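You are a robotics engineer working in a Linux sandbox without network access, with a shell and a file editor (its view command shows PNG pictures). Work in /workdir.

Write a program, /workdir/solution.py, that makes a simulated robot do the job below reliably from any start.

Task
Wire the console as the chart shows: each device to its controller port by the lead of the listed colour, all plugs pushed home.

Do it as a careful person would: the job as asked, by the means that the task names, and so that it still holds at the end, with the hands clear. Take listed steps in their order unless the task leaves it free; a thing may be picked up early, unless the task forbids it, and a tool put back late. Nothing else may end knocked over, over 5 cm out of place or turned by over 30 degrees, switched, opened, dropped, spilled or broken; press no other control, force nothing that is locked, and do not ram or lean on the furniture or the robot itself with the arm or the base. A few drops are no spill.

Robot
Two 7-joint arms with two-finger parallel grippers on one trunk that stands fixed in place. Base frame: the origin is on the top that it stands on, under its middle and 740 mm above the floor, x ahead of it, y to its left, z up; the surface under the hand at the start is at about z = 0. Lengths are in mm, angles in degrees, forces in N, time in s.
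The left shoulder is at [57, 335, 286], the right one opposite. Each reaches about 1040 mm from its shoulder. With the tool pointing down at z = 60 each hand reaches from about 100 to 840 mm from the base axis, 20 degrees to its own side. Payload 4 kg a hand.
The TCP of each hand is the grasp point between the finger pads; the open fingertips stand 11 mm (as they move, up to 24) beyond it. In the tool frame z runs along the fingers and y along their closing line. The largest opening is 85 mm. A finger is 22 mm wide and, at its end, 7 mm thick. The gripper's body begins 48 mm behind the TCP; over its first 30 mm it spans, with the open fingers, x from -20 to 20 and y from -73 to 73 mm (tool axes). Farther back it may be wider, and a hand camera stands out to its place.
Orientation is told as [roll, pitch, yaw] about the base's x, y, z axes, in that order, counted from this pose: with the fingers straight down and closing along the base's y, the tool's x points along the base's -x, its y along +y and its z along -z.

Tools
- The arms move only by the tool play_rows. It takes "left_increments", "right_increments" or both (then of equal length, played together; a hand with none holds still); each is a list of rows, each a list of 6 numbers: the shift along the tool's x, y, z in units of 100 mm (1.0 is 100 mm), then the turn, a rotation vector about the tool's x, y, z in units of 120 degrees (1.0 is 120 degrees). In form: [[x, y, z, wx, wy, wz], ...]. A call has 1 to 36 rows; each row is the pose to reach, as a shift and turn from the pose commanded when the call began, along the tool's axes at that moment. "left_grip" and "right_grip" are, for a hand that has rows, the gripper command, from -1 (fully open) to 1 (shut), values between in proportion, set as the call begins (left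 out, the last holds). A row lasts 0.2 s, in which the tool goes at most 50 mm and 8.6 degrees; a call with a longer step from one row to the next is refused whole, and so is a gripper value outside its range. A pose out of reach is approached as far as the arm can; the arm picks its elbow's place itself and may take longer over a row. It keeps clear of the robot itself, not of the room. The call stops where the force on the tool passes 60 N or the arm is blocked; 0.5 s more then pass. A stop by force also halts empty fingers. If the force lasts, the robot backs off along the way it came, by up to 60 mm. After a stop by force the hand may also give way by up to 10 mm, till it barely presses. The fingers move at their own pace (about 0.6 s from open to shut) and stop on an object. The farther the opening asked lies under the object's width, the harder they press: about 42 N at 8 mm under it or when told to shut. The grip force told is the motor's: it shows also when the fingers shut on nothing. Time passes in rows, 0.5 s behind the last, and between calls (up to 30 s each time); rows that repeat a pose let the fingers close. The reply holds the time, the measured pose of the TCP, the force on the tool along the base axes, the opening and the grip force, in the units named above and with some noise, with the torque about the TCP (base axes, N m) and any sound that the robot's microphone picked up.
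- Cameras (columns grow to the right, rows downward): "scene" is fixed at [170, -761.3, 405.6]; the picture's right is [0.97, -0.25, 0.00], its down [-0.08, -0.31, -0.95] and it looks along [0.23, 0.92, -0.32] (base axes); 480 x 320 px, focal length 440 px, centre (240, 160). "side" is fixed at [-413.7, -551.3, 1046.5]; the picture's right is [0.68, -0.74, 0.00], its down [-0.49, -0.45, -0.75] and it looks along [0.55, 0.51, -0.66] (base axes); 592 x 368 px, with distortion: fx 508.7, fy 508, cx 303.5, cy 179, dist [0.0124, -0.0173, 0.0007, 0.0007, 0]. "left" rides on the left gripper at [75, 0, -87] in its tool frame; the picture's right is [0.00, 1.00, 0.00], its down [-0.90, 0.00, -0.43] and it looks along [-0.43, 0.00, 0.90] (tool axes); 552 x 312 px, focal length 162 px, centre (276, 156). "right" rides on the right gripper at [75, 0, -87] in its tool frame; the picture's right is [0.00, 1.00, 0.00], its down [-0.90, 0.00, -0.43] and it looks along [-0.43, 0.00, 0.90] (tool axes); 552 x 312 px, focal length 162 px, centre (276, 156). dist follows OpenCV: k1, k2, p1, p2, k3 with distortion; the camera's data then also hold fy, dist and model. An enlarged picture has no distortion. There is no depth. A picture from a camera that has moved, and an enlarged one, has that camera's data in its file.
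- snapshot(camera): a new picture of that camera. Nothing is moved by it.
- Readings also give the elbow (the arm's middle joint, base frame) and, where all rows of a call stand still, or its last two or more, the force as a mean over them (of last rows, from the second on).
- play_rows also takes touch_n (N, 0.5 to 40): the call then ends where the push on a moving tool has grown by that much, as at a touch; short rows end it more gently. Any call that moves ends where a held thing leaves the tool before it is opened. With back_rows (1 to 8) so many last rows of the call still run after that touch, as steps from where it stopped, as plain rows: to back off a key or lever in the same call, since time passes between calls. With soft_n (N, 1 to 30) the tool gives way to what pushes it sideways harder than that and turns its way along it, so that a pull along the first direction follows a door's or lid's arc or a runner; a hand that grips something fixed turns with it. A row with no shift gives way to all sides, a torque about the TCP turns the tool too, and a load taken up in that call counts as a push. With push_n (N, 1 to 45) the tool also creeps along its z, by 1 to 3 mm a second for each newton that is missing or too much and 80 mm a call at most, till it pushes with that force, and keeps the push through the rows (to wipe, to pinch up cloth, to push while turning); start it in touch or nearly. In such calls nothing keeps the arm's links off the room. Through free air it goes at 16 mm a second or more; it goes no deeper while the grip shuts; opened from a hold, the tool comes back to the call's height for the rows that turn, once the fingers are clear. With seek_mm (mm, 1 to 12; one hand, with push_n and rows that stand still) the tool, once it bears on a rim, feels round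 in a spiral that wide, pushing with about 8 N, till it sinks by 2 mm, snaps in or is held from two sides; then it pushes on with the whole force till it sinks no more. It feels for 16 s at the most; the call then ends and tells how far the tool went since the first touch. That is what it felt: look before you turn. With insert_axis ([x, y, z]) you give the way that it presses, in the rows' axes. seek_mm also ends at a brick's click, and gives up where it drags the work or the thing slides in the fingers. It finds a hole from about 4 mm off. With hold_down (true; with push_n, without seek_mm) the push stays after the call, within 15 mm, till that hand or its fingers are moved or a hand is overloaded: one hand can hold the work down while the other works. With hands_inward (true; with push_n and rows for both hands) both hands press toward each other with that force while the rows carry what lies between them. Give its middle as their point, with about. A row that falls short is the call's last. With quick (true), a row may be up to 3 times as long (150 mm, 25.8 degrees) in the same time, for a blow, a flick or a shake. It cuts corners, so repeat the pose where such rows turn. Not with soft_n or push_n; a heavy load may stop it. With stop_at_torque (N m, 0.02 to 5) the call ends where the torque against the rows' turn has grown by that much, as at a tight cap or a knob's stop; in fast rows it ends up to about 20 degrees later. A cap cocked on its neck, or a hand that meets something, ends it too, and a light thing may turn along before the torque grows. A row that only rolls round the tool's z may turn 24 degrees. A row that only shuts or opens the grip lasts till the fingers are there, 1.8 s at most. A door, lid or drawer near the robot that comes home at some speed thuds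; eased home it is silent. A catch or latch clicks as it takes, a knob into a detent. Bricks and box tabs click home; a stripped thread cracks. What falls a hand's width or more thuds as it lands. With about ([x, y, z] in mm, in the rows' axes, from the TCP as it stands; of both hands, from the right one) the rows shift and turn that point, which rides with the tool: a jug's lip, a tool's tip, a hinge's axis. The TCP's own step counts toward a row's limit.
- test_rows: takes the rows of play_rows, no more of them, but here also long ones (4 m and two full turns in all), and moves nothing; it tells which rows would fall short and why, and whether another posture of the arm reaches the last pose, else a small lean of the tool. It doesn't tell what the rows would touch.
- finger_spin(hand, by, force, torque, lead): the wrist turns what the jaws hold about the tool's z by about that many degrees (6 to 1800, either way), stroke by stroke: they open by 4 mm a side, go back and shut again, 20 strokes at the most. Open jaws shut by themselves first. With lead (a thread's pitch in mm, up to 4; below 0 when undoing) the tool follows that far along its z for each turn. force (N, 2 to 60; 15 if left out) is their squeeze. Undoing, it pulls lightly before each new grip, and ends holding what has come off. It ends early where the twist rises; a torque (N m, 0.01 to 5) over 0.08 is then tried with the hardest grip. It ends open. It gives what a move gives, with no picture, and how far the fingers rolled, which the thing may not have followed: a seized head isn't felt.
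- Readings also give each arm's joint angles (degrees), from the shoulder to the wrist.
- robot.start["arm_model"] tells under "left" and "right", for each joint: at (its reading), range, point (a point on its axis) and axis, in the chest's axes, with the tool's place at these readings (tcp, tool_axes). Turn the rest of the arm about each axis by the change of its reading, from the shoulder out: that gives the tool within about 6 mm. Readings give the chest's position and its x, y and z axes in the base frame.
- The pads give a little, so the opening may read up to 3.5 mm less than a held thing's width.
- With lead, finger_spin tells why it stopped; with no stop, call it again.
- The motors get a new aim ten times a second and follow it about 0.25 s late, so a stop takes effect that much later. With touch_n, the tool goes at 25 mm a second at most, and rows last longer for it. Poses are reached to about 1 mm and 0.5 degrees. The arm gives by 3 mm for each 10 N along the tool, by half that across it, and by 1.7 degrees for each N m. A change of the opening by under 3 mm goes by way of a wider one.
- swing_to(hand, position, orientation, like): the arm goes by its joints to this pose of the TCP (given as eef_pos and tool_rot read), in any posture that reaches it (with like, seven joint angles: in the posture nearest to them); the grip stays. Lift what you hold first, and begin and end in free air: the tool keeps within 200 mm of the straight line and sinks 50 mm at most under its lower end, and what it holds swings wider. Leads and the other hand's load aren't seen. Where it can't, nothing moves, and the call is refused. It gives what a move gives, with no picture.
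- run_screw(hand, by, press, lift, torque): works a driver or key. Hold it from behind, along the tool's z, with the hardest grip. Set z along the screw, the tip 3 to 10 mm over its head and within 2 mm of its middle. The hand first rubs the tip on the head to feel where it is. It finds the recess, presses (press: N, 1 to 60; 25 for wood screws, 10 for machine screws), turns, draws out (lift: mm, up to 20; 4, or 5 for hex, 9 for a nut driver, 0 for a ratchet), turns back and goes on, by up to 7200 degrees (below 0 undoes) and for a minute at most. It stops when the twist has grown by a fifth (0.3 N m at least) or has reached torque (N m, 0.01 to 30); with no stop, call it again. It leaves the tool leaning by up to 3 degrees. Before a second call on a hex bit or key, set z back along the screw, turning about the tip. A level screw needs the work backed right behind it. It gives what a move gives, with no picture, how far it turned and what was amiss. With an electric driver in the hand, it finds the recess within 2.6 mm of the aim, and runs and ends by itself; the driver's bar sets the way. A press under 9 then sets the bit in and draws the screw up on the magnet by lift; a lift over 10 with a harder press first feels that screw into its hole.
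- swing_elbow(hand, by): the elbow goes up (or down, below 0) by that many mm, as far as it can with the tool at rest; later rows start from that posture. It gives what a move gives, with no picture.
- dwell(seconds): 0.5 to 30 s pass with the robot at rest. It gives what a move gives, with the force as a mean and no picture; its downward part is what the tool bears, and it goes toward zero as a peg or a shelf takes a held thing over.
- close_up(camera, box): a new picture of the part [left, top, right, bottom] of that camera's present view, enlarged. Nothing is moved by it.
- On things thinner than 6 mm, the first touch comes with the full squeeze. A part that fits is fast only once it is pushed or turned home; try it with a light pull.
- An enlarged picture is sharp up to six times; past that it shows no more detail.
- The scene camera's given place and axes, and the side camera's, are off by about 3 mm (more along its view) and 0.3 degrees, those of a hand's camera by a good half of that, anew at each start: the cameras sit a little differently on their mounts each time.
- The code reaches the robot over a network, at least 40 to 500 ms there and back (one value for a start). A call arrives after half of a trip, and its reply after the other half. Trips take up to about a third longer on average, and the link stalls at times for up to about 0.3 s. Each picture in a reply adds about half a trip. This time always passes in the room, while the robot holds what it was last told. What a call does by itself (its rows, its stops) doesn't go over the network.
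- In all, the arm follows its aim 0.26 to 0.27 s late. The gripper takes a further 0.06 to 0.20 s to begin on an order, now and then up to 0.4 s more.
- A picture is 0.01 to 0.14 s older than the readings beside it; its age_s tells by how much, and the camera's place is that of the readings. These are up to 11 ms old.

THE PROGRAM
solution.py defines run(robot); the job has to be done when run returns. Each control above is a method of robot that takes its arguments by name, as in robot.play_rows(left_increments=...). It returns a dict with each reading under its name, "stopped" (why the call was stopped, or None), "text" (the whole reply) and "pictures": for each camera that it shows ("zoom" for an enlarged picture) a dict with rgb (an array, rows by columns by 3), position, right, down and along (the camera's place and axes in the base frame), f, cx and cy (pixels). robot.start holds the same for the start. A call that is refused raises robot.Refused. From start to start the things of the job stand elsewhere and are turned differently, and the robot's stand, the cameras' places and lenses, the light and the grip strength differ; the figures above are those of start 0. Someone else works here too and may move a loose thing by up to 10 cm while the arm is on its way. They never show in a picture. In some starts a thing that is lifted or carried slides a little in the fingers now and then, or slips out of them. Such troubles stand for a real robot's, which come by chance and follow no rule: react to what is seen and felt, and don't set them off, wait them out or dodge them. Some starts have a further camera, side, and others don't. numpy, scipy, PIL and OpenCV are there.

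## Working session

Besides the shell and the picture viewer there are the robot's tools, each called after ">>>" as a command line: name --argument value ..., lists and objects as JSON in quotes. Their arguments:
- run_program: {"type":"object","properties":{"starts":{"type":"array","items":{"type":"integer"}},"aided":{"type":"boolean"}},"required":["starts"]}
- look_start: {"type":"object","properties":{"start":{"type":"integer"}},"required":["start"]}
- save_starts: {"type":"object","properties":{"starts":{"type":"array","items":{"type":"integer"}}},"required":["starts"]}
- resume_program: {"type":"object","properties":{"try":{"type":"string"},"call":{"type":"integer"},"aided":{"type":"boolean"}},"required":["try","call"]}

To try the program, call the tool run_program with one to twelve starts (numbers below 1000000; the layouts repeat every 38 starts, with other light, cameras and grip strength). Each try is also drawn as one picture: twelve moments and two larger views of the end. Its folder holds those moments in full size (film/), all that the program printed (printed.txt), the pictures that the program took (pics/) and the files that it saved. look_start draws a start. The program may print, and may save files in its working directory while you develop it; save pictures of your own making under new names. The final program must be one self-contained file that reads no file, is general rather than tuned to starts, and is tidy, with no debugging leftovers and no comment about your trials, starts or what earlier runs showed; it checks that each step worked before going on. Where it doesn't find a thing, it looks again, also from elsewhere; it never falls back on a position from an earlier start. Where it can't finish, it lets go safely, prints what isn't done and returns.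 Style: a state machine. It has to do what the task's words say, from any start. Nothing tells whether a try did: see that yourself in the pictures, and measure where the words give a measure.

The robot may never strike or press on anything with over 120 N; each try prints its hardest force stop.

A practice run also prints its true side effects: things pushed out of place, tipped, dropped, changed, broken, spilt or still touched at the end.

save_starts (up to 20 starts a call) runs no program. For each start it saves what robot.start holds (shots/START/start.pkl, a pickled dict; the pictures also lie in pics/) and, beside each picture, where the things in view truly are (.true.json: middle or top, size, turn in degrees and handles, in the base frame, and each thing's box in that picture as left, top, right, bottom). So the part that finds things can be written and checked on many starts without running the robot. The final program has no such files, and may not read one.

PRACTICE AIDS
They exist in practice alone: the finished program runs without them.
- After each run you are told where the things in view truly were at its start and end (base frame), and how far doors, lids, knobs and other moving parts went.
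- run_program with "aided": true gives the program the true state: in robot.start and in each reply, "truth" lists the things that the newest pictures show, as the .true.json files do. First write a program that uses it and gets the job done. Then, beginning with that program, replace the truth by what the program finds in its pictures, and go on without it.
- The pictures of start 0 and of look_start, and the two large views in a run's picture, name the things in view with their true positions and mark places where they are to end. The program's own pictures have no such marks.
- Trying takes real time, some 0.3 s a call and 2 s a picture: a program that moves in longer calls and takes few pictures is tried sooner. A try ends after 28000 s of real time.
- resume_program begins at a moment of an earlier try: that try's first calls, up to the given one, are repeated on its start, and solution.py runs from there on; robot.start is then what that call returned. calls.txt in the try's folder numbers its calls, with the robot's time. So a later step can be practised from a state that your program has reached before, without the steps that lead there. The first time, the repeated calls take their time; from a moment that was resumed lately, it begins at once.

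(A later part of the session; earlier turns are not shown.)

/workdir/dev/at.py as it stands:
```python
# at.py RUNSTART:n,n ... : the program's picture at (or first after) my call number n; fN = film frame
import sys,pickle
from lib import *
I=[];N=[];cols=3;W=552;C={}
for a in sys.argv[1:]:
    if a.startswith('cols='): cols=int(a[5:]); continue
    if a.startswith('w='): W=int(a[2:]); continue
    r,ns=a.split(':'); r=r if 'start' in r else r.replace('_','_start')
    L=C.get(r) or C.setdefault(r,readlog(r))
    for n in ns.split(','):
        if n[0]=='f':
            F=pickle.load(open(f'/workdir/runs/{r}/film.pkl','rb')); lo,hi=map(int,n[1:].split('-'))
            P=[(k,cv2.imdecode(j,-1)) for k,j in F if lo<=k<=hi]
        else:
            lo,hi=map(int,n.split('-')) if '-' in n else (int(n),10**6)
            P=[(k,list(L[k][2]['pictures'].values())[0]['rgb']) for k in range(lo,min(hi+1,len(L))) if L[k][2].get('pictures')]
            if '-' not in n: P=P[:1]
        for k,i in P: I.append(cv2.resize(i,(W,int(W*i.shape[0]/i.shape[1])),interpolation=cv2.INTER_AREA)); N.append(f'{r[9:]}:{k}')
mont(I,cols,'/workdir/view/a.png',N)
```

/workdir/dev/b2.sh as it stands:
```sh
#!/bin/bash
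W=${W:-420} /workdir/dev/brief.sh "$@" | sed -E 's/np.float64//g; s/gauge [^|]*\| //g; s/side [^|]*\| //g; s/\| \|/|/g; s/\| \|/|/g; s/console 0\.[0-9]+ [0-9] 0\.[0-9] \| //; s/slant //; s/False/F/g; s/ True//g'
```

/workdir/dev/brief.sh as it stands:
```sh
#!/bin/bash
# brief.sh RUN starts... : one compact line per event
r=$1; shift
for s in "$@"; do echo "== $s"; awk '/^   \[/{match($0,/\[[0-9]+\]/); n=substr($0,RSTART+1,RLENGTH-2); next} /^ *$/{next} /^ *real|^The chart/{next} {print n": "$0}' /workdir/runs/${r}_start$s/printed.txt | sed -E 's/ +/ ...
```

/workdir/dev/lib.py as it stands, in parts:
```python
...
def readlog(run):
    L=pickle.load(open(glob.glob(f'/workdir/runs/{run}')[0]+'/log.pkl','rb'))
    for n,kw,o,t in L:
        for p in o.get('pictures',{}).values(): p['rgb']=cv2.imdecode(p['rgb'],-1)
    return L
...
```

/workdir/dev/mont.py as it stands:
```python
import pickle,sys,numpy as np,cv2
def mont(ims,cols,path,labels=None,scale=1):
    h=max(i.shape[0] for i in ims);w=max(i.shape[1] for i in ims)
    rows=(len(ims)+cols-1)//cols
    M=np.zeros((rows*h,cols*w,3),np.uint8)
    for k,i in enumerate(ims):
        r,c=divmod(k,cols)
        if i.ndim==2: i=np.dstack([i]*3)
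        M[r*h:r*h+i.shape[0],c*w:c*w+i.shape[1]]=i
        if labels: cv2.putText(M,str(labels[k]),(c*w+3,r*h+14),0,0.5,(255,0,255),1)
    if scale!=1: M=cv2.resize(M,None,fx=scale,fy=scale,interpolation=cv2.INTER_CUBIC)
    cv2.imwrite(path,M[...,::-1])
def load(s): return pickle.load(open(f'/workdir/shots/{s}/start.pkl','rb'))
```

View /workdir/runs/015_start5/film.png

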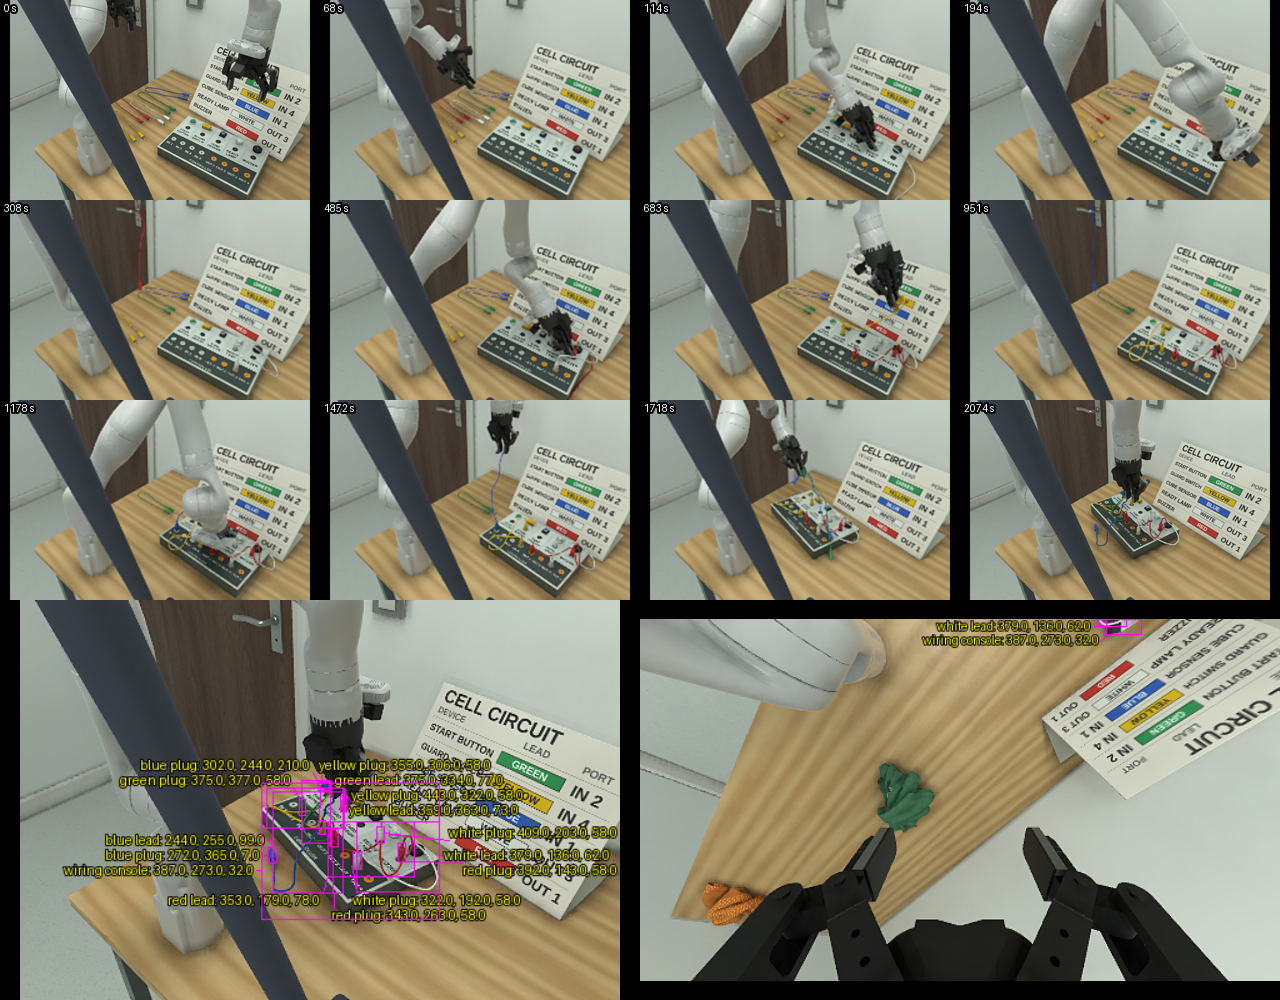

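```bash
cd /workdir; awk '/\[520\]/,/\[638\]/' runs/015_start5/printed.txt | sed -E 's/stops so far.*N//; s/ q \[[^]]*\]//' | cut -c1-170 | grep -v close_up | head -190
```

```text
   [520] t=1153.9 (6) swing l [359.9, 49.0, 182.2] F [1.2, 0.3, -0.9] w 13.0
   [521] t=1157.4 (5) swing l [364.8, 60.1, 171.4] F [-0.1, 0.2, 0.2] w 13.0
   side -90 cost 139
   rings 0
   [523] t=1163.4 (9) swing l [336.9, 16.6, 333.7] F [0.0, -0.3, -0.6] w 13.0
   console 0.51 43 48.0
   [526] t=1170.3 (9) swing l [386.7, 65.3, 171.4] F [0.8, -0.3, 1.0] w 13.0
   side -75 cost 134
   rings 1
   [529] t=1171.8 (1) play_ l [385.8, 65.5, 146.2] F [0.2, 0.2, 0.1] w 13.0
   gauge 0.4 [2.4 0.9 0.7] 3
   [531] t=1173.7 (2) play_ l [386.7, 64.4, 126.7] F [0.8, 0.4, -0.5] w 13.0
   [532] t=1175.6 (3) play_ l [385.5, 64.7, 98.8] F [-0.2, -0.2, -0.8] w 13.0
   ring {}
   [534] t=1176.6 (1) play_ l [379.1, 62.0, 98.4] F [0.4, 1.1, 0.6] w 13.0
   [535] t=1178.3 (3) play_ l [379.2, 62.3, 91.6] F [0.5, 0.3, 0.8] w 13.0 stopped in row 5 (left hand): the force on the tool changed by as much as was asked; the comman
   [536] t=1179.2 (1) play_ l [380.1, 61.7, 92.7] F [0.8, 0.0, -0.6] w 13.0
   [537] t=1186.7 (13) play_ l [387.4, 63.0, 91.6] F [0.0, 0.3, -0.4] w 13.0
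   swept False
   [538] t=1187.9 (2) play_ l [386.7, 63.4, 97.7] F [0.4, -0.6, -0.3] w 13.0
   ring {}
   [540] t=1189.0 (1) play_ l [392.8, 64.7, 97.5] F [-0.5, -0.8, 0.1] w 13.0
   [541] t=1190.7 (2) play_ l [392.8, 64.4, 91.6] F [-0.1, -0.5, 0.3] w 13.0 stopped in row 5 (left hand): the force on the tool changed by as much as was asked; the comm
   [542] t=1191.5 (1) play_ l [392.0, 65.3, 92.7] F [-1.8, -0.3, 0.7] w 13.0
   [543] t=1202.2 (18) play_ l [386.9, 64.1, 93.3] F [0.1, -0.3, -0.9] w 13.0
   swept False
   [544] t=1203.5 (2) play_ l [386.3, 63.7, 99.0] F [-0.1, -0.2, -0.3] w 13.0
   ring {}
   [546] t=1204.7 (2) play_ l [386.1, 63.7, 96.6] F [0.3, 0.1, -0.2] w 13.0
   [547] t=1206.3 (3) play_ l [385.4, 63.5, 90.8] F [-0.3, 1.3, 0.7] w 13.0 stopped in row 5 (left hand): the force on the tool changed by as much as was asked; the comma
   feel 0.7 [0.4 0.2] 
   [548] t=1207.5 (2) play_ l [384.7, 63.8, 96.7] F [0.0, 1.0, 0.3] w 13.0
   [549] t=1214.8 (15) play_ l [385.0, 63.3, 73.9] F [0.3, 1.0, 2.7] w 13.0 the left tool went since the first touch: [-0.5, -1.4, -9.5] stopped in row 2 (left hand): it 
   depth 14.6 [ 0.4 -0.4] 8.7 False
   [551] t=1216.4 (3) play_ l [386.3, 62.9, 95.3] F [-0.2, 0.1, -0.3] w 13.0
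   [552] t=1217.9 (2) play_ l [387.0, 62.3, 172.0] F [0.3, 0.2, 0.0] w 13.0
   [554] t=1218.9 (2) play_ l [385.5, 63.1, 146.3] F [0.7, -0.1, -0.4] w 13.0
   gauge 0.41 [ 1.4  0.5 -6.3] 8
   [556] t=1222.2 (5) swing l [386.6, 59.3, 166.6] F [0.4, -1.0, 0.1] w 13.0
   side -60 cost 177
   [557] t=1223.4 (2) play_ l [387.6, 58.1, 121.3] F [0.4, 1.5, 0.2] w 13.0
   [558] t=1225.2 (3) play_ l [386.4, 58.1, 92.3] F [0.1, -0.6, 0.2] w 13.0
   ring [-1.2  1.5]
   [560] t=1226.2 (2) play_ l [381.3, 57.5, 93.9] F [-0.1, -0.4, -0.1] w 13.0
   [561] t=1228.1 (4) play_ l [380.9, 58.0, 85.3] F [0.1, -0.1, 1.4] w 13.0 stopped in row 5 (left hand): the force on the tool changed by as much as was asked; the comma
   [562] t=1229.0 (3) play_ l [380.6, 58.0, 86.1] F [0.0, 0.3, -0.1] w 13.0
   [563] t=1239.7 (23) play_ l [386.9, 60.7, 86.6] F [-0.5, -0.4, 0.3] w 13.0
   swept False
   [564] t=1241.0 (2) play_ l [387.0, 60.2, 93.2] F [0.3, -0.1, -0.3] w 13.0
   ring [-1.   1.5]
   [566] t=1242.2 (2) play_ l [386.3, 59.6, 89.8] F [1.5, 0.1, -0.1] w 13.0
   [567] t=1244.2 (4) play_ l [386.4, 59.7, 80.4] F [1.0, -1.0, -0.9] w 13.0 stopped in row 7 (left hand): the force on the tool changed by as much as was asked; the comm
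   feel 4.9  
   [568] t=1250.7 (18) play_ l [384.8, 58.6, 70.5] F [-0.7, 0.3, 1.5] w 13.0 the left tool went since the first touch: [-1.4, -1.1, -6.6] stopped in row 2 (left hand): it
   depth 11.6 [ 2.3 -1.1] 8.5 False
   [570] t=1252.4 (4) play_ l [384.7, 58.2, 91.8] F [0.0, -0.2, 1.0] w 13.0
   [571] t=1253.7 (3) play_ l [386.7, 59.8, 165.4] F [0.1, 0.0, 0.1] w 13.0
   [573] t=1254.8 (2) play_ l [387.6, 61.5, 139.8] F [0.4, 0.1, -0.6] w 13.0
   gauge 0.46 [ 1.1 -0.7 -2.8] 7
   [575] t=1256.9 (3) play_ l [386.7, 58.6, 116.5] F [-0.3, 0.3, -0.4] w 13.0
   [576] t=1258.7 (3) play_ l [384.9, 58.2, 88.1] F [1.5, 0.3, -0.5] w 13.0
   ring [-1.   1.6]
   [578] t=1259.7 (2) play_ l [378.4, 57.9, 88.1] F [0.1, -0.7, -0.7] w 13.0
   [579] t=1261.5 (4) play_ l [378.7, 57.6, 82.1] F [0.5, -0.1, 1.2] w 13.0 stopped in row 5 (left hand): the force on the tool changed by as much as was asked; the comma
   [580] t=1262.3 (1) play_ l [378.7, 57.6, 82.1] F [0.0, -1.0, 0.5] w 13.0
   [581] t=1274.9 (29) play_ l [385.7, 61.4, 82.5] F [-0.5, -0.1, -0.4] w 13.0
   swept False
   [582] t=1276.2 (2) play_ l [385.5, 60.7, 88.6] F [-0.4, -0.1, 0.1] w 13.0
   ring [-1.6  1.4]
   [584] t=1277.4 (3) play_ l [384.7, 60.0, 85.7] F [0.0, -0.2, 0.3] w 13.0
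   [585] t=1279.1 (4) play_ l [385.5, 59.5, 79.1] F [1.2, -0.9, -0.4] w 13.0 stopped in row 6 (left hand): the force on the tool changed by as much as was asked; the comm
   feel 3.0 [-8.3  0.7] 
   [586] t=1280.4 (3) play_ l [386.0, 59.7, 84.5] F [-0.1, -0.5, 0.3] w 13.0
   [587] t=1298.8 (57) play_ l [384.6, 58.1, 69.5] F [-1.3, -3.3, 5.7] w 13.0 the left tool went since the first touch: [-1.6, -1.6, -4.4]
   depth 11.7 [ 0.5 -1.6] 3.5 False
   [589] t=1300.4 (4) play_ l [384.5, 60.4, 88.4] F [-0.1, -0.5, -0.7] w 13.0
   [590] t=1301.6 (3) play_ l [384.6, 61.2, 160.8] F [-1.2, 0.7, -0.1] w 13.0
Setback in 'draw_back': the plug didn't go home in CUBE SENSOR.
   [591] t=1312.5 (20) swing l [347.0, 184.6, 221.7] F [-0.3, -1.2, 0.8] w 13.0
   [592] t=1316.4 (7) swing l [309.8, 307.1, 192.0] F [0.2, -0.4, 0.3] w 13.0
   [593] t=1320.2 (7) swing l [272.3, 430.4, 73.2] F [0.3, -0.1, -0.1] w 13.0
   laying 4 [-400. -180.] -126 189
   [594] t=1321.6 (3) play_ l [225.1, 467.1, 41.7] F [2.3, -6.1, 0.9] w 13.0
   [595] t=1323.6 (5) play_ l [225.6, 466.7, 29.3] F [2.1, -5.5, 2.0] w 13.0 stopped in row 6 (left hand): the force on the tool changed by as much as was asked; the comm
   [596] t=1325.0 (3) play_ l [225.5, 466.5, 29.4] F [-0.4, -1.2, 1.1] w 25.9
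   [597] t=1326.2 (2) play_ l [223.9, 470.3, 105.5] F [0.4, -0.1, 0.3] w 25.5
   [598] t=1329.6 (2) swing l [270.9, 482.4, 232.7] F [0.1, -0.3, 0.0] w 25.5
   found [(-357.0, -157.0, 6.0, -123)]
   [600] t=1336.5 (3) swing l [296.2, 388.6, 73.4] F [-0.1, -0.6, -0.6] w 25.5
Taking blue at [-357. -157.] slant 35 cost 612 True 
   near 0.86 [0.2 0.1] 0.0
   [602] t=1340.1 (2) play_ l [244.9, 426.3, 42.0] F [0.5, -0.2, 0.2] w 25.5
   [603] t=1342.2 (2) play_ l [247.3, 426.0, 25.5] F [1.0, -0.8, 4.5] w 25.8
   [604] t=1343.2 (2) play_ l [246.7, 426.7, 26.1] F [0.6, 0.4, 5.4] w 12.9
   [605] t=1344.4 (3) play_ l [245.9, 426.2, 99.2] F [0.7, 0.2, -0.1] w 12.4
   [606] t=1350.8 (12) swing l [347.1, 246.2, 353.2] F [-0.6, 0.3, 0.0] w 12.4
   [607] t=1353.7 (6) swing l [350.9, 62.2, 282.6] F [0.1, 0.3, -0.4] w 12.4
   [608] t=1357.0 (6) swing l [366.9, 52.8, 193.3] F [-1.0, -0.6, -0.6] w 12.4
   [609] t=1359.3 (4) swing l [399.1, 86.9, 172.3] F [0.7, -0.5, -0.7] w 12.4
   side -165 cost 106
   rings 2
   [612] t=1360.8 (2) play_ l [399.4, 86.7, 146.3] F [-0.4, 0.8, -0.1] w 12.4
   gauge 0.26 [  2.8  -0.6 -15.5] 32
   [614] t=1363.2 (5) play_ l [398.9, 88.0, 126.3] F [1.0, 1.0, -0.7] w 12.4
   [615] t=1365.0 (4) play_ l [398.4, 86.3, 98.6] F [-0.4, -0.3, 0.0] w 12.4
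   ring {}
   [617] t=1366.1 (2) play_ l [398.2, 93.6, 98.5] F [0.5, -0.7, -1.4] w 12.4
   [618] t=1367.7 (4) play_ l [398.0, 94.9, 91.5] F [-0.2, -0.4, 0.2] w 12.4 stopped in row 5 (left hand): the force on the tool changed by as much as was asked; the comm
   [619] t=1368.5 (2) play_ l [398.8, 94.0, 92.7] F [-0.2, -0.3, 0.1] w 12.4
   [620] t=1376.4 (17) play_ l [400.0, 87.3, 92.3] F [0.1, -0.3, 0.3] w 12.4
   swept False
   [621] t=1377.6 (3) play_ l [399.9, 87.2, 98.2] F [-1.0, -0.4, -0.2] w 12.4
   ring {}
   [623] t=1378.7 (2) play_ l [400.2, 79.6, 97.7] F [0.3, -0.6, 0.0] w 12.4
   [624] t=1380.5 (4) play_ l [400.2, 80.8, 90.9] F [-0.9, -0.6, -0.3] w 12.4 stopped in row 5 (left hand): the force on the tool changed by as much as was asked; the com
   [625] t=1381.4 (2) play_ l [400.4, 80.6, 91.9] F [0.3, -0.2, 0.1] w 12.4
   [626] t=1392.1 (21) play_ l [399.1, 87.2, 92.0] F [-0.4, 0.1, -0.7] w 12.4
   swept False
   [627] t=1393.3 (3) play_ l [399.1, 87.2, 98.7] F [0.4, 0.5, -0.9] w 12.4
   ring {}
   [629] t=1394.6 (2) play_ l [400.6, 86.9, 94.9] F [0.0, -0.5, 0.3] w 12.4
   [630] t=1396.3 (4) play_ l [400.0, 86.7, 89.7] F [0.4, 0.0, 0.1] w 12.4 stopped in row 6 (left hand): the force on the tool changed by as much as was asked; the comman
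   feel 1.2 [ 0.5 -0.5] 
   [631] t=1397.5 (3) play_ l [400.3, 86.5, 94.7] F [-0.3, -0.7, -0.2] w 12.4
   [632] t=1410.6 (30) play_ l [407.9, 81.9, 90.8] F [0.2, -1.7, 2.5] w 26.5 the left tool went since the first touch: [7.2, -5.3, 16.4] heard: thud  (the readings are fr
   depth -0.7 [-7.   7.3] 2.4 False
   [634] t=1412.2 (3) play_ l [410.1, 82.8, 113.5] F [0.2, 0.0, 0.2] w 26.5 
   [635] t=1413.5 (2) play_ l [400.3, 88.5, 173.5] F [0.6, -0.2, -0.4] w 26.5 
   [637] t=1414.5 (2) play_ l [403.1, 88.7, 148.0] F [-0.5, 0.9, 0.0] w 26.5 
```

```bash
cd /workdir/dev; grep -A0 "\[632\]" ../runs/015_start5/printed.txt; python - <<'E'
from lib import *
L=readlog('015_start5')
print(L[632][1]); print(L[632][2]['text'])
E
python at.py 015_5:505,508,522,528,530,533,550,553,599,601,610,611,613,616,633,636,638,648 cols=4 w=400
```

```text
   [632] t=1410.6 (30) play_ l [407.9, 81.9, 90.8] F [0.2, -1.7, 2.5] w 26.5 q [-20, 43, -45, 129, -74, 6, -40] the left tool went since the first touch: [7.2, -5.3, 16.4] heard: thud stops so far: 1, the hardest at 124 N stopped in row 2 (left hand): the force on the tool passed its limit at 124 N (the readings are from after the stop); the commanded pose is now the me
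{'push_n': 26, 'seek_mm': 4, 'insert_axis': [0.5735757244539976, 0.0, 0.8191525427642105], 'left_increments': [[0.0, 0.0, 0.0, 0.0, 0.0, 0.0], [0.0, 0.0, 0.0, 0.0, 0.0, 0.0]]}
time_s: 1410.6
left_eef_pos: [407.9, 81.9, 90.8]
left_tool_rot: [-0.3, -37.4, -78.9]
left_force: [0.2, -1.7, 2.5]
left_mean force: [-0.48, 0.21, 6.95]
left_wrist_torque: [0.4, 0.02, 0.06]
left_grip_width: 26.5
left_finger_force: 15.1
left_joint angles: [-20.5, 43.0, -44.8, 129.3, -73.8, 5.8, -39.5]
left_elbow: [322.2, 435.5, 594.8]
right_eef_pos: [224.8, -328.5, 458.9]
right_tool_rot: [10.9, -10.1, -47.9]
right_force: [0.0, -0.6, -0.1]
right_mean force: [-0.09, 0.03, 0.04]
right_wrist_torque: [0.0, 0.0, -0.02]
right_grip_width: 85.3
right_finger_force: 0.1
right_joint angles: [1.4, -29.9, 0.3, 99.9, 0.4, 95.2, 132.1]
right_elbow: [-148.2, -339.1, 652.0]
left joints allow a turn about the tool's z of: [360.0, -150.0]
the left tool went since the first touch: [7.2, -5.3, 16.4]
chest position: [-0.1, -0.1, 285.9]
chest axes: [[1.0, -0.0002, 0.0001], [0.0002, 1.0, 0.0001], [-0.0001, -0.0001, 1.0]]
heard: thud
stops so far: 1, the hardest at 124 N
stopped in row 2 (left hand): the force on the tool passed its limit at 124 N (the readings are from after the stop); the commanded pose is now the measured one
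```

View /workdir/view/a.png

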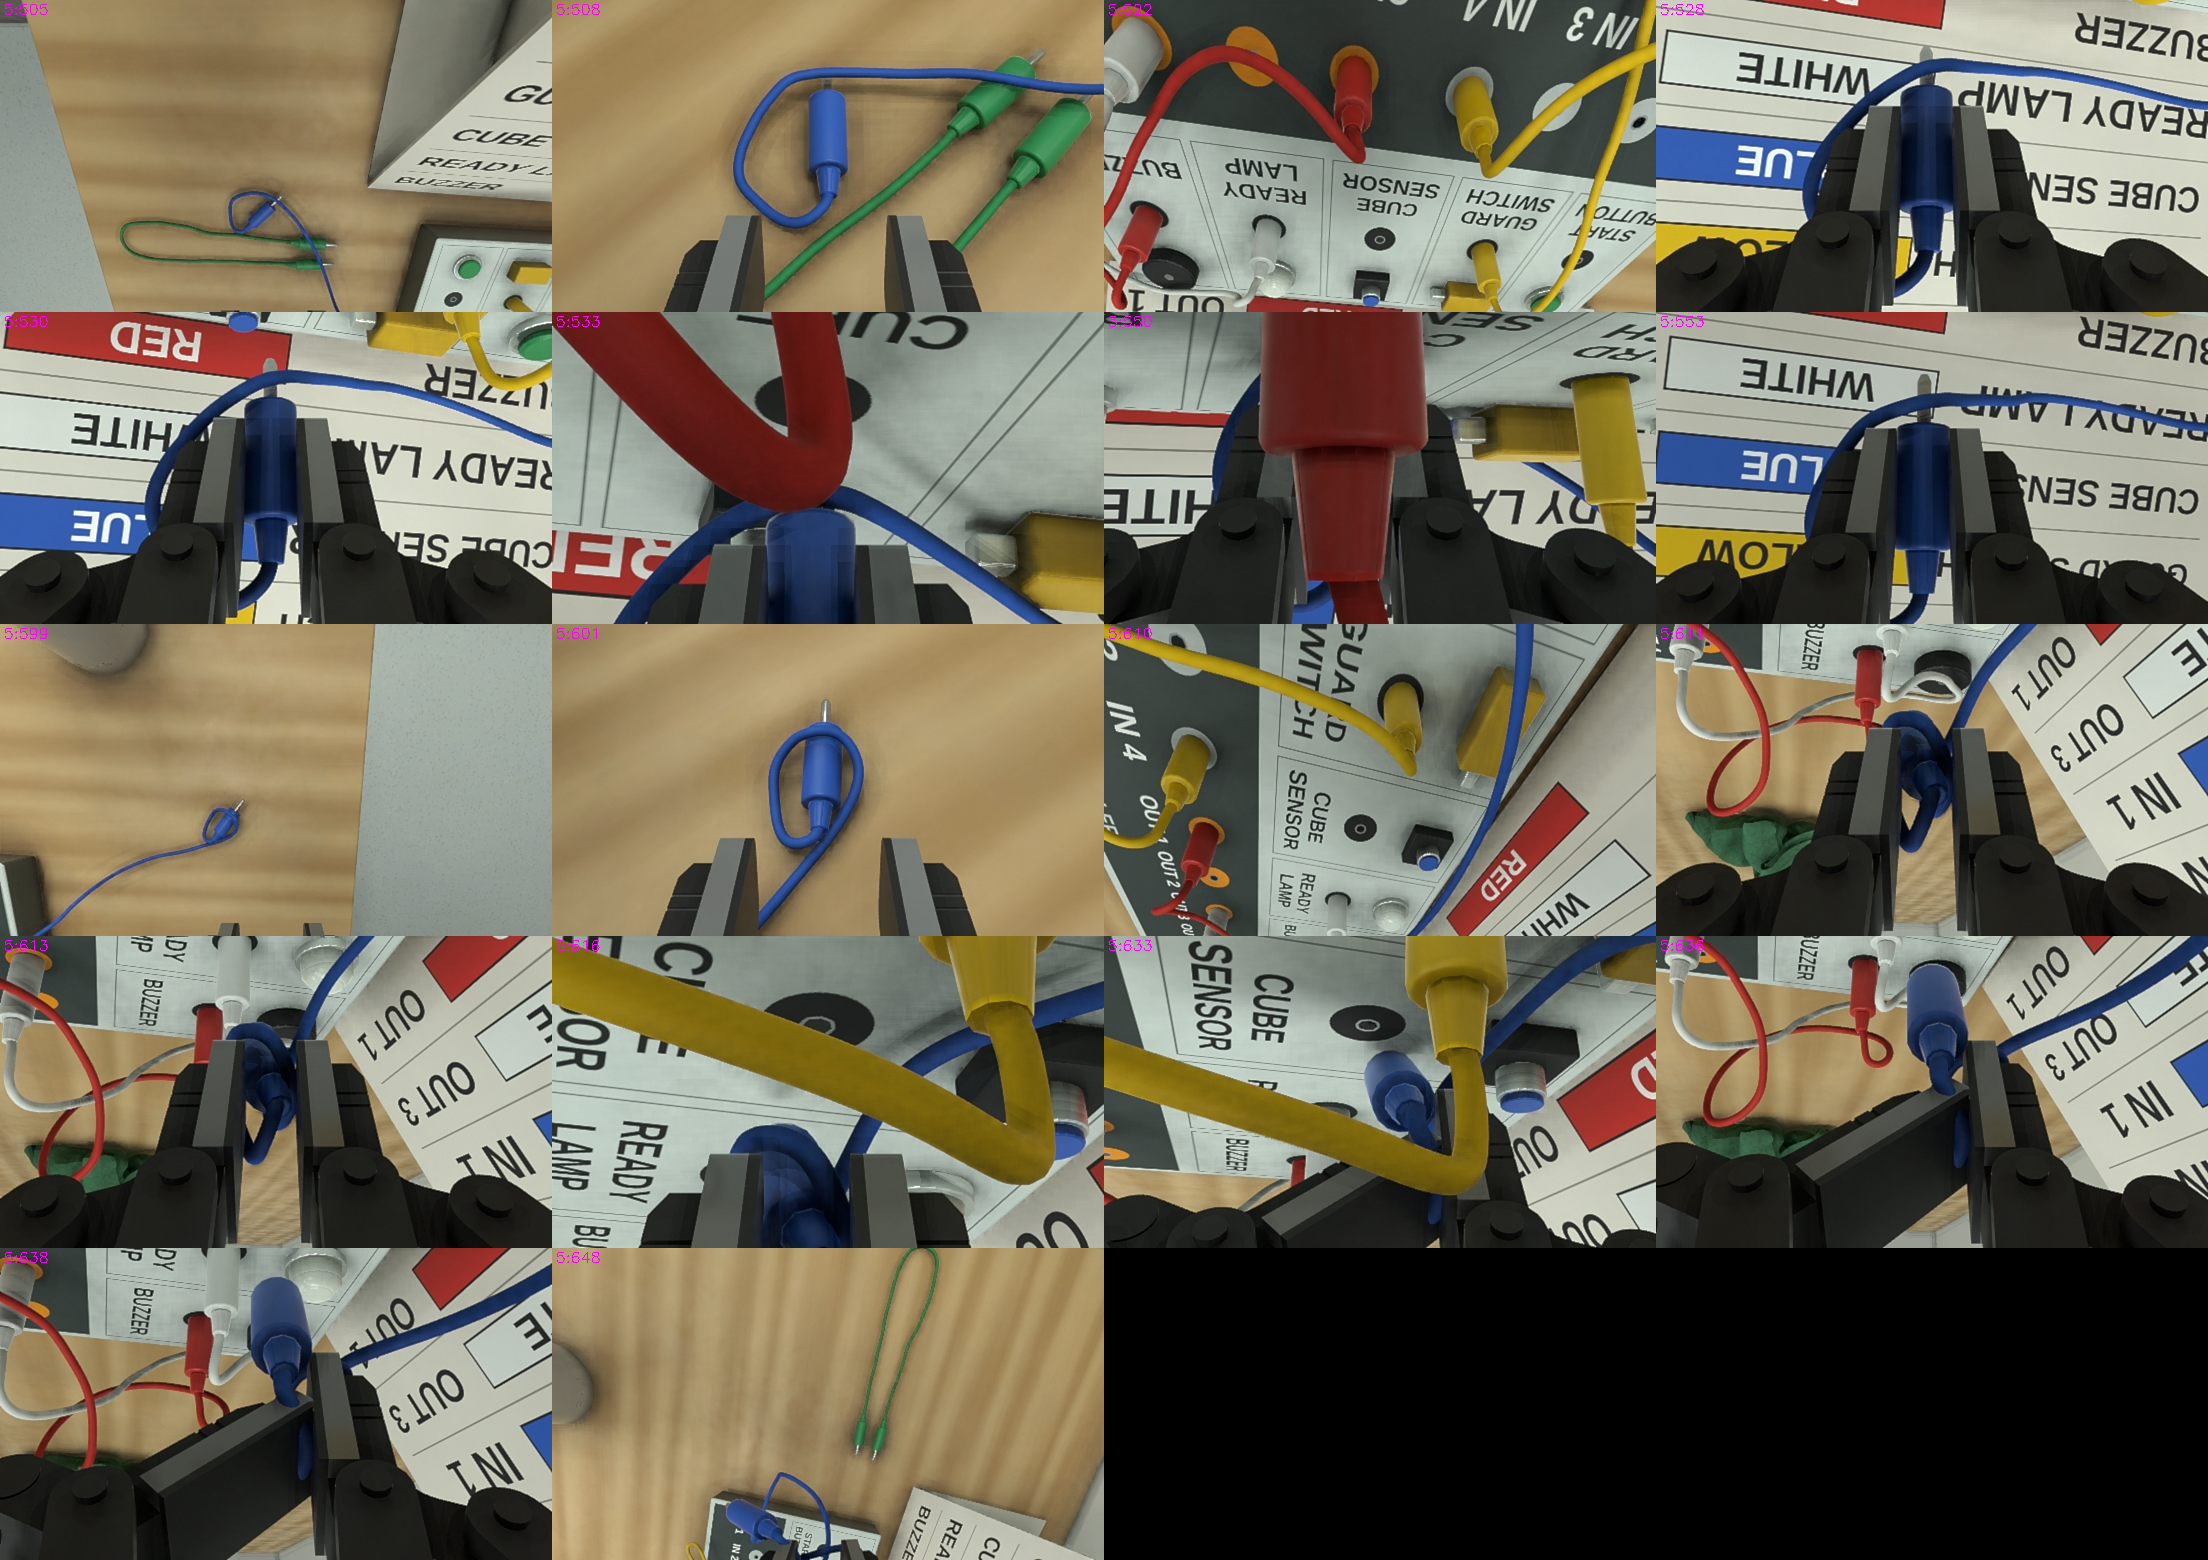

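```bash
cd /workdir/dev; W=330 ./b2.sh 015 22 0 6
```

```text
== 22
| found [(-277 87 -8), (-253 114 -5)]
24: T white at [-277 87] 35 c200  | landing READY LAMP [200 -160] -55 | feel 2.0 [-0.4 0.3] | depth 14.3 [0.2 -0.2] 3.9 | HOME READY LAMP. | found [(191 -148 -76)]
53: T white at [191 -148] 50 c277  |
56: !! 'take': the fingers came down on something. | found [(191 -148 -77)]
61: T white at [191 -148] 90 c43 F  | laying 1 [360 60] 17 106 | found [(358 63 10)]
78: T white at [358 63] 35 c142  | feel 5.1 | depth 14.5 [1 -0.4] 4.0 | HOME OUT 3. | found [(-246 38 -69), (-267 23 -70)]
104: T red at [-247 42] 70 c373 F CORD | laying 1 [380 -60] 17 251 | found [(386 -75 -4), (198 -180 -155)]
131: T red at [386 -75] 35 c134  | landing BUZZER [200 -200] -72 | skipped [312 -304 490] | skipped [312 -304 440] | ring {} | swept F | ring {} | feel 2.1 [-0.6 -0.2] | depth 14.5 [-1.1 0.2] 3.7 | HOME BUZZER. | found [(211 -207 -80)]
170: T red at [211 -207] 42 c179  | ring {} | swept F | swept F | feel 0.6 [0.8 0.1] | depth 15.1 [-2.7 -0.3] 4.3 | HOME OUT 1. | found [(-284 -74 -40), (-261 -48 -20)]
213: T yellow at [-284 -74] 30 c525  | landing IN 4 [160 -240] -48 | ring {} | swept F | feel 2.2 [-2.3 0.5] | depth 12.4 [-0.1 0.1] 2.3 | HOME IN 4. | found [(184 -225 -46)]
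252: T yellow at [184 -225] 42 c269  | feel 1.2 [0.6 -0] | depth 12.0 [-0.8 1] 2.7 | HOME GUARD SWITCH. | found [(-178 277 0)]
280: T blue at [-178 277] 35 c399  | landing CUBE SENSOR [-260 40] -180 | ring {} | swept F | ring {} | swept F | ring {} | feel 4.3 | depth 14.0 [-0.6 -0.8] 5.2 | HOME CUBE SENSOR. | found [(-271 70 -163)]
319: T blue at [-271 70] 50 c230  | feel 1.3 [-1 0.3] | depth 14.3 [1 -0.5] 9.4 | HOME IN 1. | found [(-239 143 -14), (-229 176 -14)]
349: T green at [-239 143] 35 c192  | landing START BUTTON [-360 100] 166 | feel 0.3 [1.4 0.6] | depth 13.5 [0.3 -0] 0.1 | HOME START BUTTON. | found [(-365 93 159)]
375: T green at [-365 93] 110 c74 F  | laying 1 [-360 180] 157 311 | found [(-359 190 151)]
390: T green at [-359 190] 35 c276  | ring {} | swept F | ring {} | swept F | ring {} | feel 4.0 | depth 14.5 [-0.1 0.2] 4.4 | HOME IN 2. | heights [(1.0), (0.0), (-1.0), (1.0), (0.0), (1.0), np.floa
438: The console is wired as the chart shows.
== 0
| found [(-256 -25 12), (-264 9 12)]
26: T white at [-264 9] 35 c144  | landing READY LAMP [160 -200] -68 | feel 5.5 | depth 14.6 [0.9 1.8] 3.3 | HOME READY LAMP. | found [(123 -210 -80)]
57: T white at [123 -210] 50 c243  | feel 4.2 | depth 15.4 [-2.1 -0.4] 1.6 | HOME OUT 3. | found [(-240 -92 24), (-254 -61 25)]
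87: T red at [-254 -61] 110 c55 F  | laying 5 [-254 -61] 25 9
97: !! 'lay_down': no good place is found for the red plug. | found [(-226 -158 14), (-218 -192 13)]
102: T yellow at [-226 -158] 130 c189 F  | laying 1 [-160 -280] -77 1155 | found [(-162 -283 -50)]
122: T yellow at [-229 -179] 70 c487 F CORD | laying 2 [-280 -160] -97 150 | found [(-281 122 71), (-289 35 60)]
141: T yellow at [-281 122] 90 c41 F  | laying 3 [-400 200] 123 512 | found [(-404 197 58)]
161: T yellow at [-404 197] 35 c142  | landing IN 4 [-200 -200] -138 | feel 1.9 [-0.9 0.3] | depth 15.1 [-0.7 -0.2] 3.4 | HOME IN 4. | found [(-194 -182 -163)]
191: T yellow at [-194 -182] 50 c591  | feel 0.7 [1.2 0.1] | depth 2.7 [1.2 -1.3] 0.9 F | swept F | feel -0.0 [11.3 -0.5] | depth 0.7 [9.9 -0.7] 0.9 F | gauge 0.45 [2.2 -0.1 -5] 10
240: !! 'gauge': the hand has no room at GUARD SWITCH. | laying 1 [180 -260] -57 292 | found [(185 -263 -78)]
254: T yellow at [185 -263] 35 c197  | feel 1.6 [-0.3 -0.4] | depth 14.3 [0.3 0.2] 3.8 | HOME GUARD SWITCH. | found [(-262 -31 19), (-241 -93 10)]
281: T red at [-262 -31] 30 c291  | landing BUZZER [140 -200] -86 | ring {} | swept F | ring {} | feel 5.6 | depth 14.8 [0.8 1.2] 3.0 | HOME BUZZER. | found [(96 -171 -123)]
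316: T red at [96 -171] 90 c51 F  | laying 1 [180 -260] -57 366 | found [(178 -257 -81)]
332: T red at [178 -257] 42 c272  | skipped [218 -371 250] | skipped [218 -371 200] | feel 1.6 [-0.2 0.4] | depth 13.8 [0.9 -0] 3.9 | HOME OUT 1. | found [(-290 230 32), (-271 201 29)]
364: T blue at [-271 201] 50 c300  | landing IN 1 [-340 -140] -154 | feel 1.3 [0.2 -0.2] | depth 14.5 [-0.1 0.5] 4.3 | HOME IN 1. | found [(-370 -171 -160)]
414: T blue at [-370 -171] 35 c224  | swept F | feel 0.7 [1 -0.1] | depth 11.4 [2.5 -1] 3.2 F | swept F | swept | ring {} | feel 0.5 [1.8 -0.4] | depth 10.1 [3.5 -1] 2.0 F | swe
501: T green at [-252 48] 35 c202  | landing IN 2 [-340 -80] -171 | feel 5.5 | depth 14.6 [0.3 -0] 4.6 | HOME IN 2. | found [(-330 -93 170)]
548: T green at [-330 -93] 35 c121  | feel 1.6 [-0.6 -0.2] | depth 11.8 [0.6 -0.5] 2.8 F | swept F | feel 3.2 | depth 14.5 [0 -0.2] 2.8 | HOME START BUTTON. | heights [(2.0), np.
603: The console is wired as the chart shows.
== 6
| found [(-266 56 -11), (-260 91 -8)]
28: T white at [-266 56] 35 c169  | landing OUT 3 [260 -220] -48 | feel 0.9 [-0.1 0.1] | depth 17.7 [-0.8 0] 3.9 | HOME OUT 3. | found [(313 -224 -49)]
58: T white at [313 -224] 35 c150  | feel 6.0 | depth 18.3 [0.2 -0.8] 5.3 | HOME READY LAMP. | found [(-254 -19 7), (-258 16 7)]
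84: T red at [-254 -19] 35 c114  | landing BUZZER [200 -200] -72 | ring {} | swept F | ring {} | feel 1.2 [0.4 0.3] | depth 17.5 [1.1 0.3] 4.2 | HOME BUZZER. | found [(171 -213 -49)]
123: T red at [171 -213] 50 c179  | feel 0.7 [0.5 -0.7] | depth 5.6 [3.9 2.3] 2.4 F | swept F | feel 0.4 [0.7 -0.2] | depth 4.6 [5.4 4.1] 2.4 F | gauge 0.4 [-2.7 0.2 -3] -3
170: !! 'gauge': the hand has no room at OUT 1. | laying 1 [380 0] 1 99 | found [(370 0 88)]
187: T red at [370 0] 90 c19 F  | laying 2 [360 80] 21 181 | found [(344 82 107)]
204: T red at [344 82] 35 c254  |
209: !! 'carry': there is no free way for the arm.
210: !! 'lay_down': there is no free way for the arm. | found [(-281 -99 3), (-279 -133 2)]
219: T yellow at [-281 -99] 35 c178  | landing GUARD SWITCH [-320 40] -180 | feel 0.1 [0.9 0.5] | depth 15.8 [1.1 -0.6] 4.0 | HOME GUARD SWITCH. | found [(-325 8 172)]
256: T yellow at [-325 8] 35 c183  | feel 1.0 [0.6 0.4] | depth 16.1 [-1.3 0.2] 4.0 | HOME IN 4. | found [(339 81 108)]
288: T red at [339 81] 35 c309  | ring {} | swept F | feel 4.6 | depth 15.1 [0.3 0.7] 3.3 | HOME OUT 1. | found [(-239 248 -1), (-240 214 -2)]
325: T blue at [-240 214] 35 c285  | landing CUBE SENSOR [-260 40] -180 | feel 4.1 | depth 16.9 [-1 -2] 5.0 | HOME CUBE SENSOR. | found [(-285 73 155)]
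350: T blue at [-285 73] 42 c220  | feel 0.7 [0.7 0.4] | depth 5.2 [-1.2 4.2] 0.4 F | swept F | feel 0.5 [2.6 0.8] | depth 11.6 [-1.6 1.5] 2.1 F | swept F | feel 0.6 [0.8 -0.2] | depth 1
412: !! 'draw_back': the plug didn't go home in IN 1. | laying 1 [-280 -80] -119 275 | found [(-277 -70 -106)]
421: T blue at [-277 -70] 35 c164  | feel 0.7 [0.1 -0.6] | depth 18.0 [-1.3 -0.3] 5.2 | HOME IN 1. | found [(-221 119 -9), (-218 154 -5)]
451: T green at [-218 154] 50 c275  | landing START BUTTON [-320 -100] -144 | feel 0.5 [2.3 -0.3] | depth 4.1 [5 -2.6] 0.6 F | gauge 0.41 [4.3 -0.1 -11.3] 21
482: !! 'gauge': the hand has no room at START BUTTON. | laying 1 [-400 -80] -119 95 | found [(-407 -74 -142)]
494: T green at [-407 -74] 35 c118  | landing IN 2 [-320 40] 160 | feel 1.0 [-0.6 0.4] | depth 14.9 [-1.4 0.3] 5.8 | HOME IN 2. | found [(-337 68 179)]
536: T green at [-337 68] 35 c165  | feel 3.8 | depth 16.3 [-0.5 0] 3.2 | HOME START BUTTON. | heights [(2.0), (3.0), (0.0), (-1.0), (2.0), (-1.0), (-1.0), (1.0), 
568: The console is wired as the chart shows.
```

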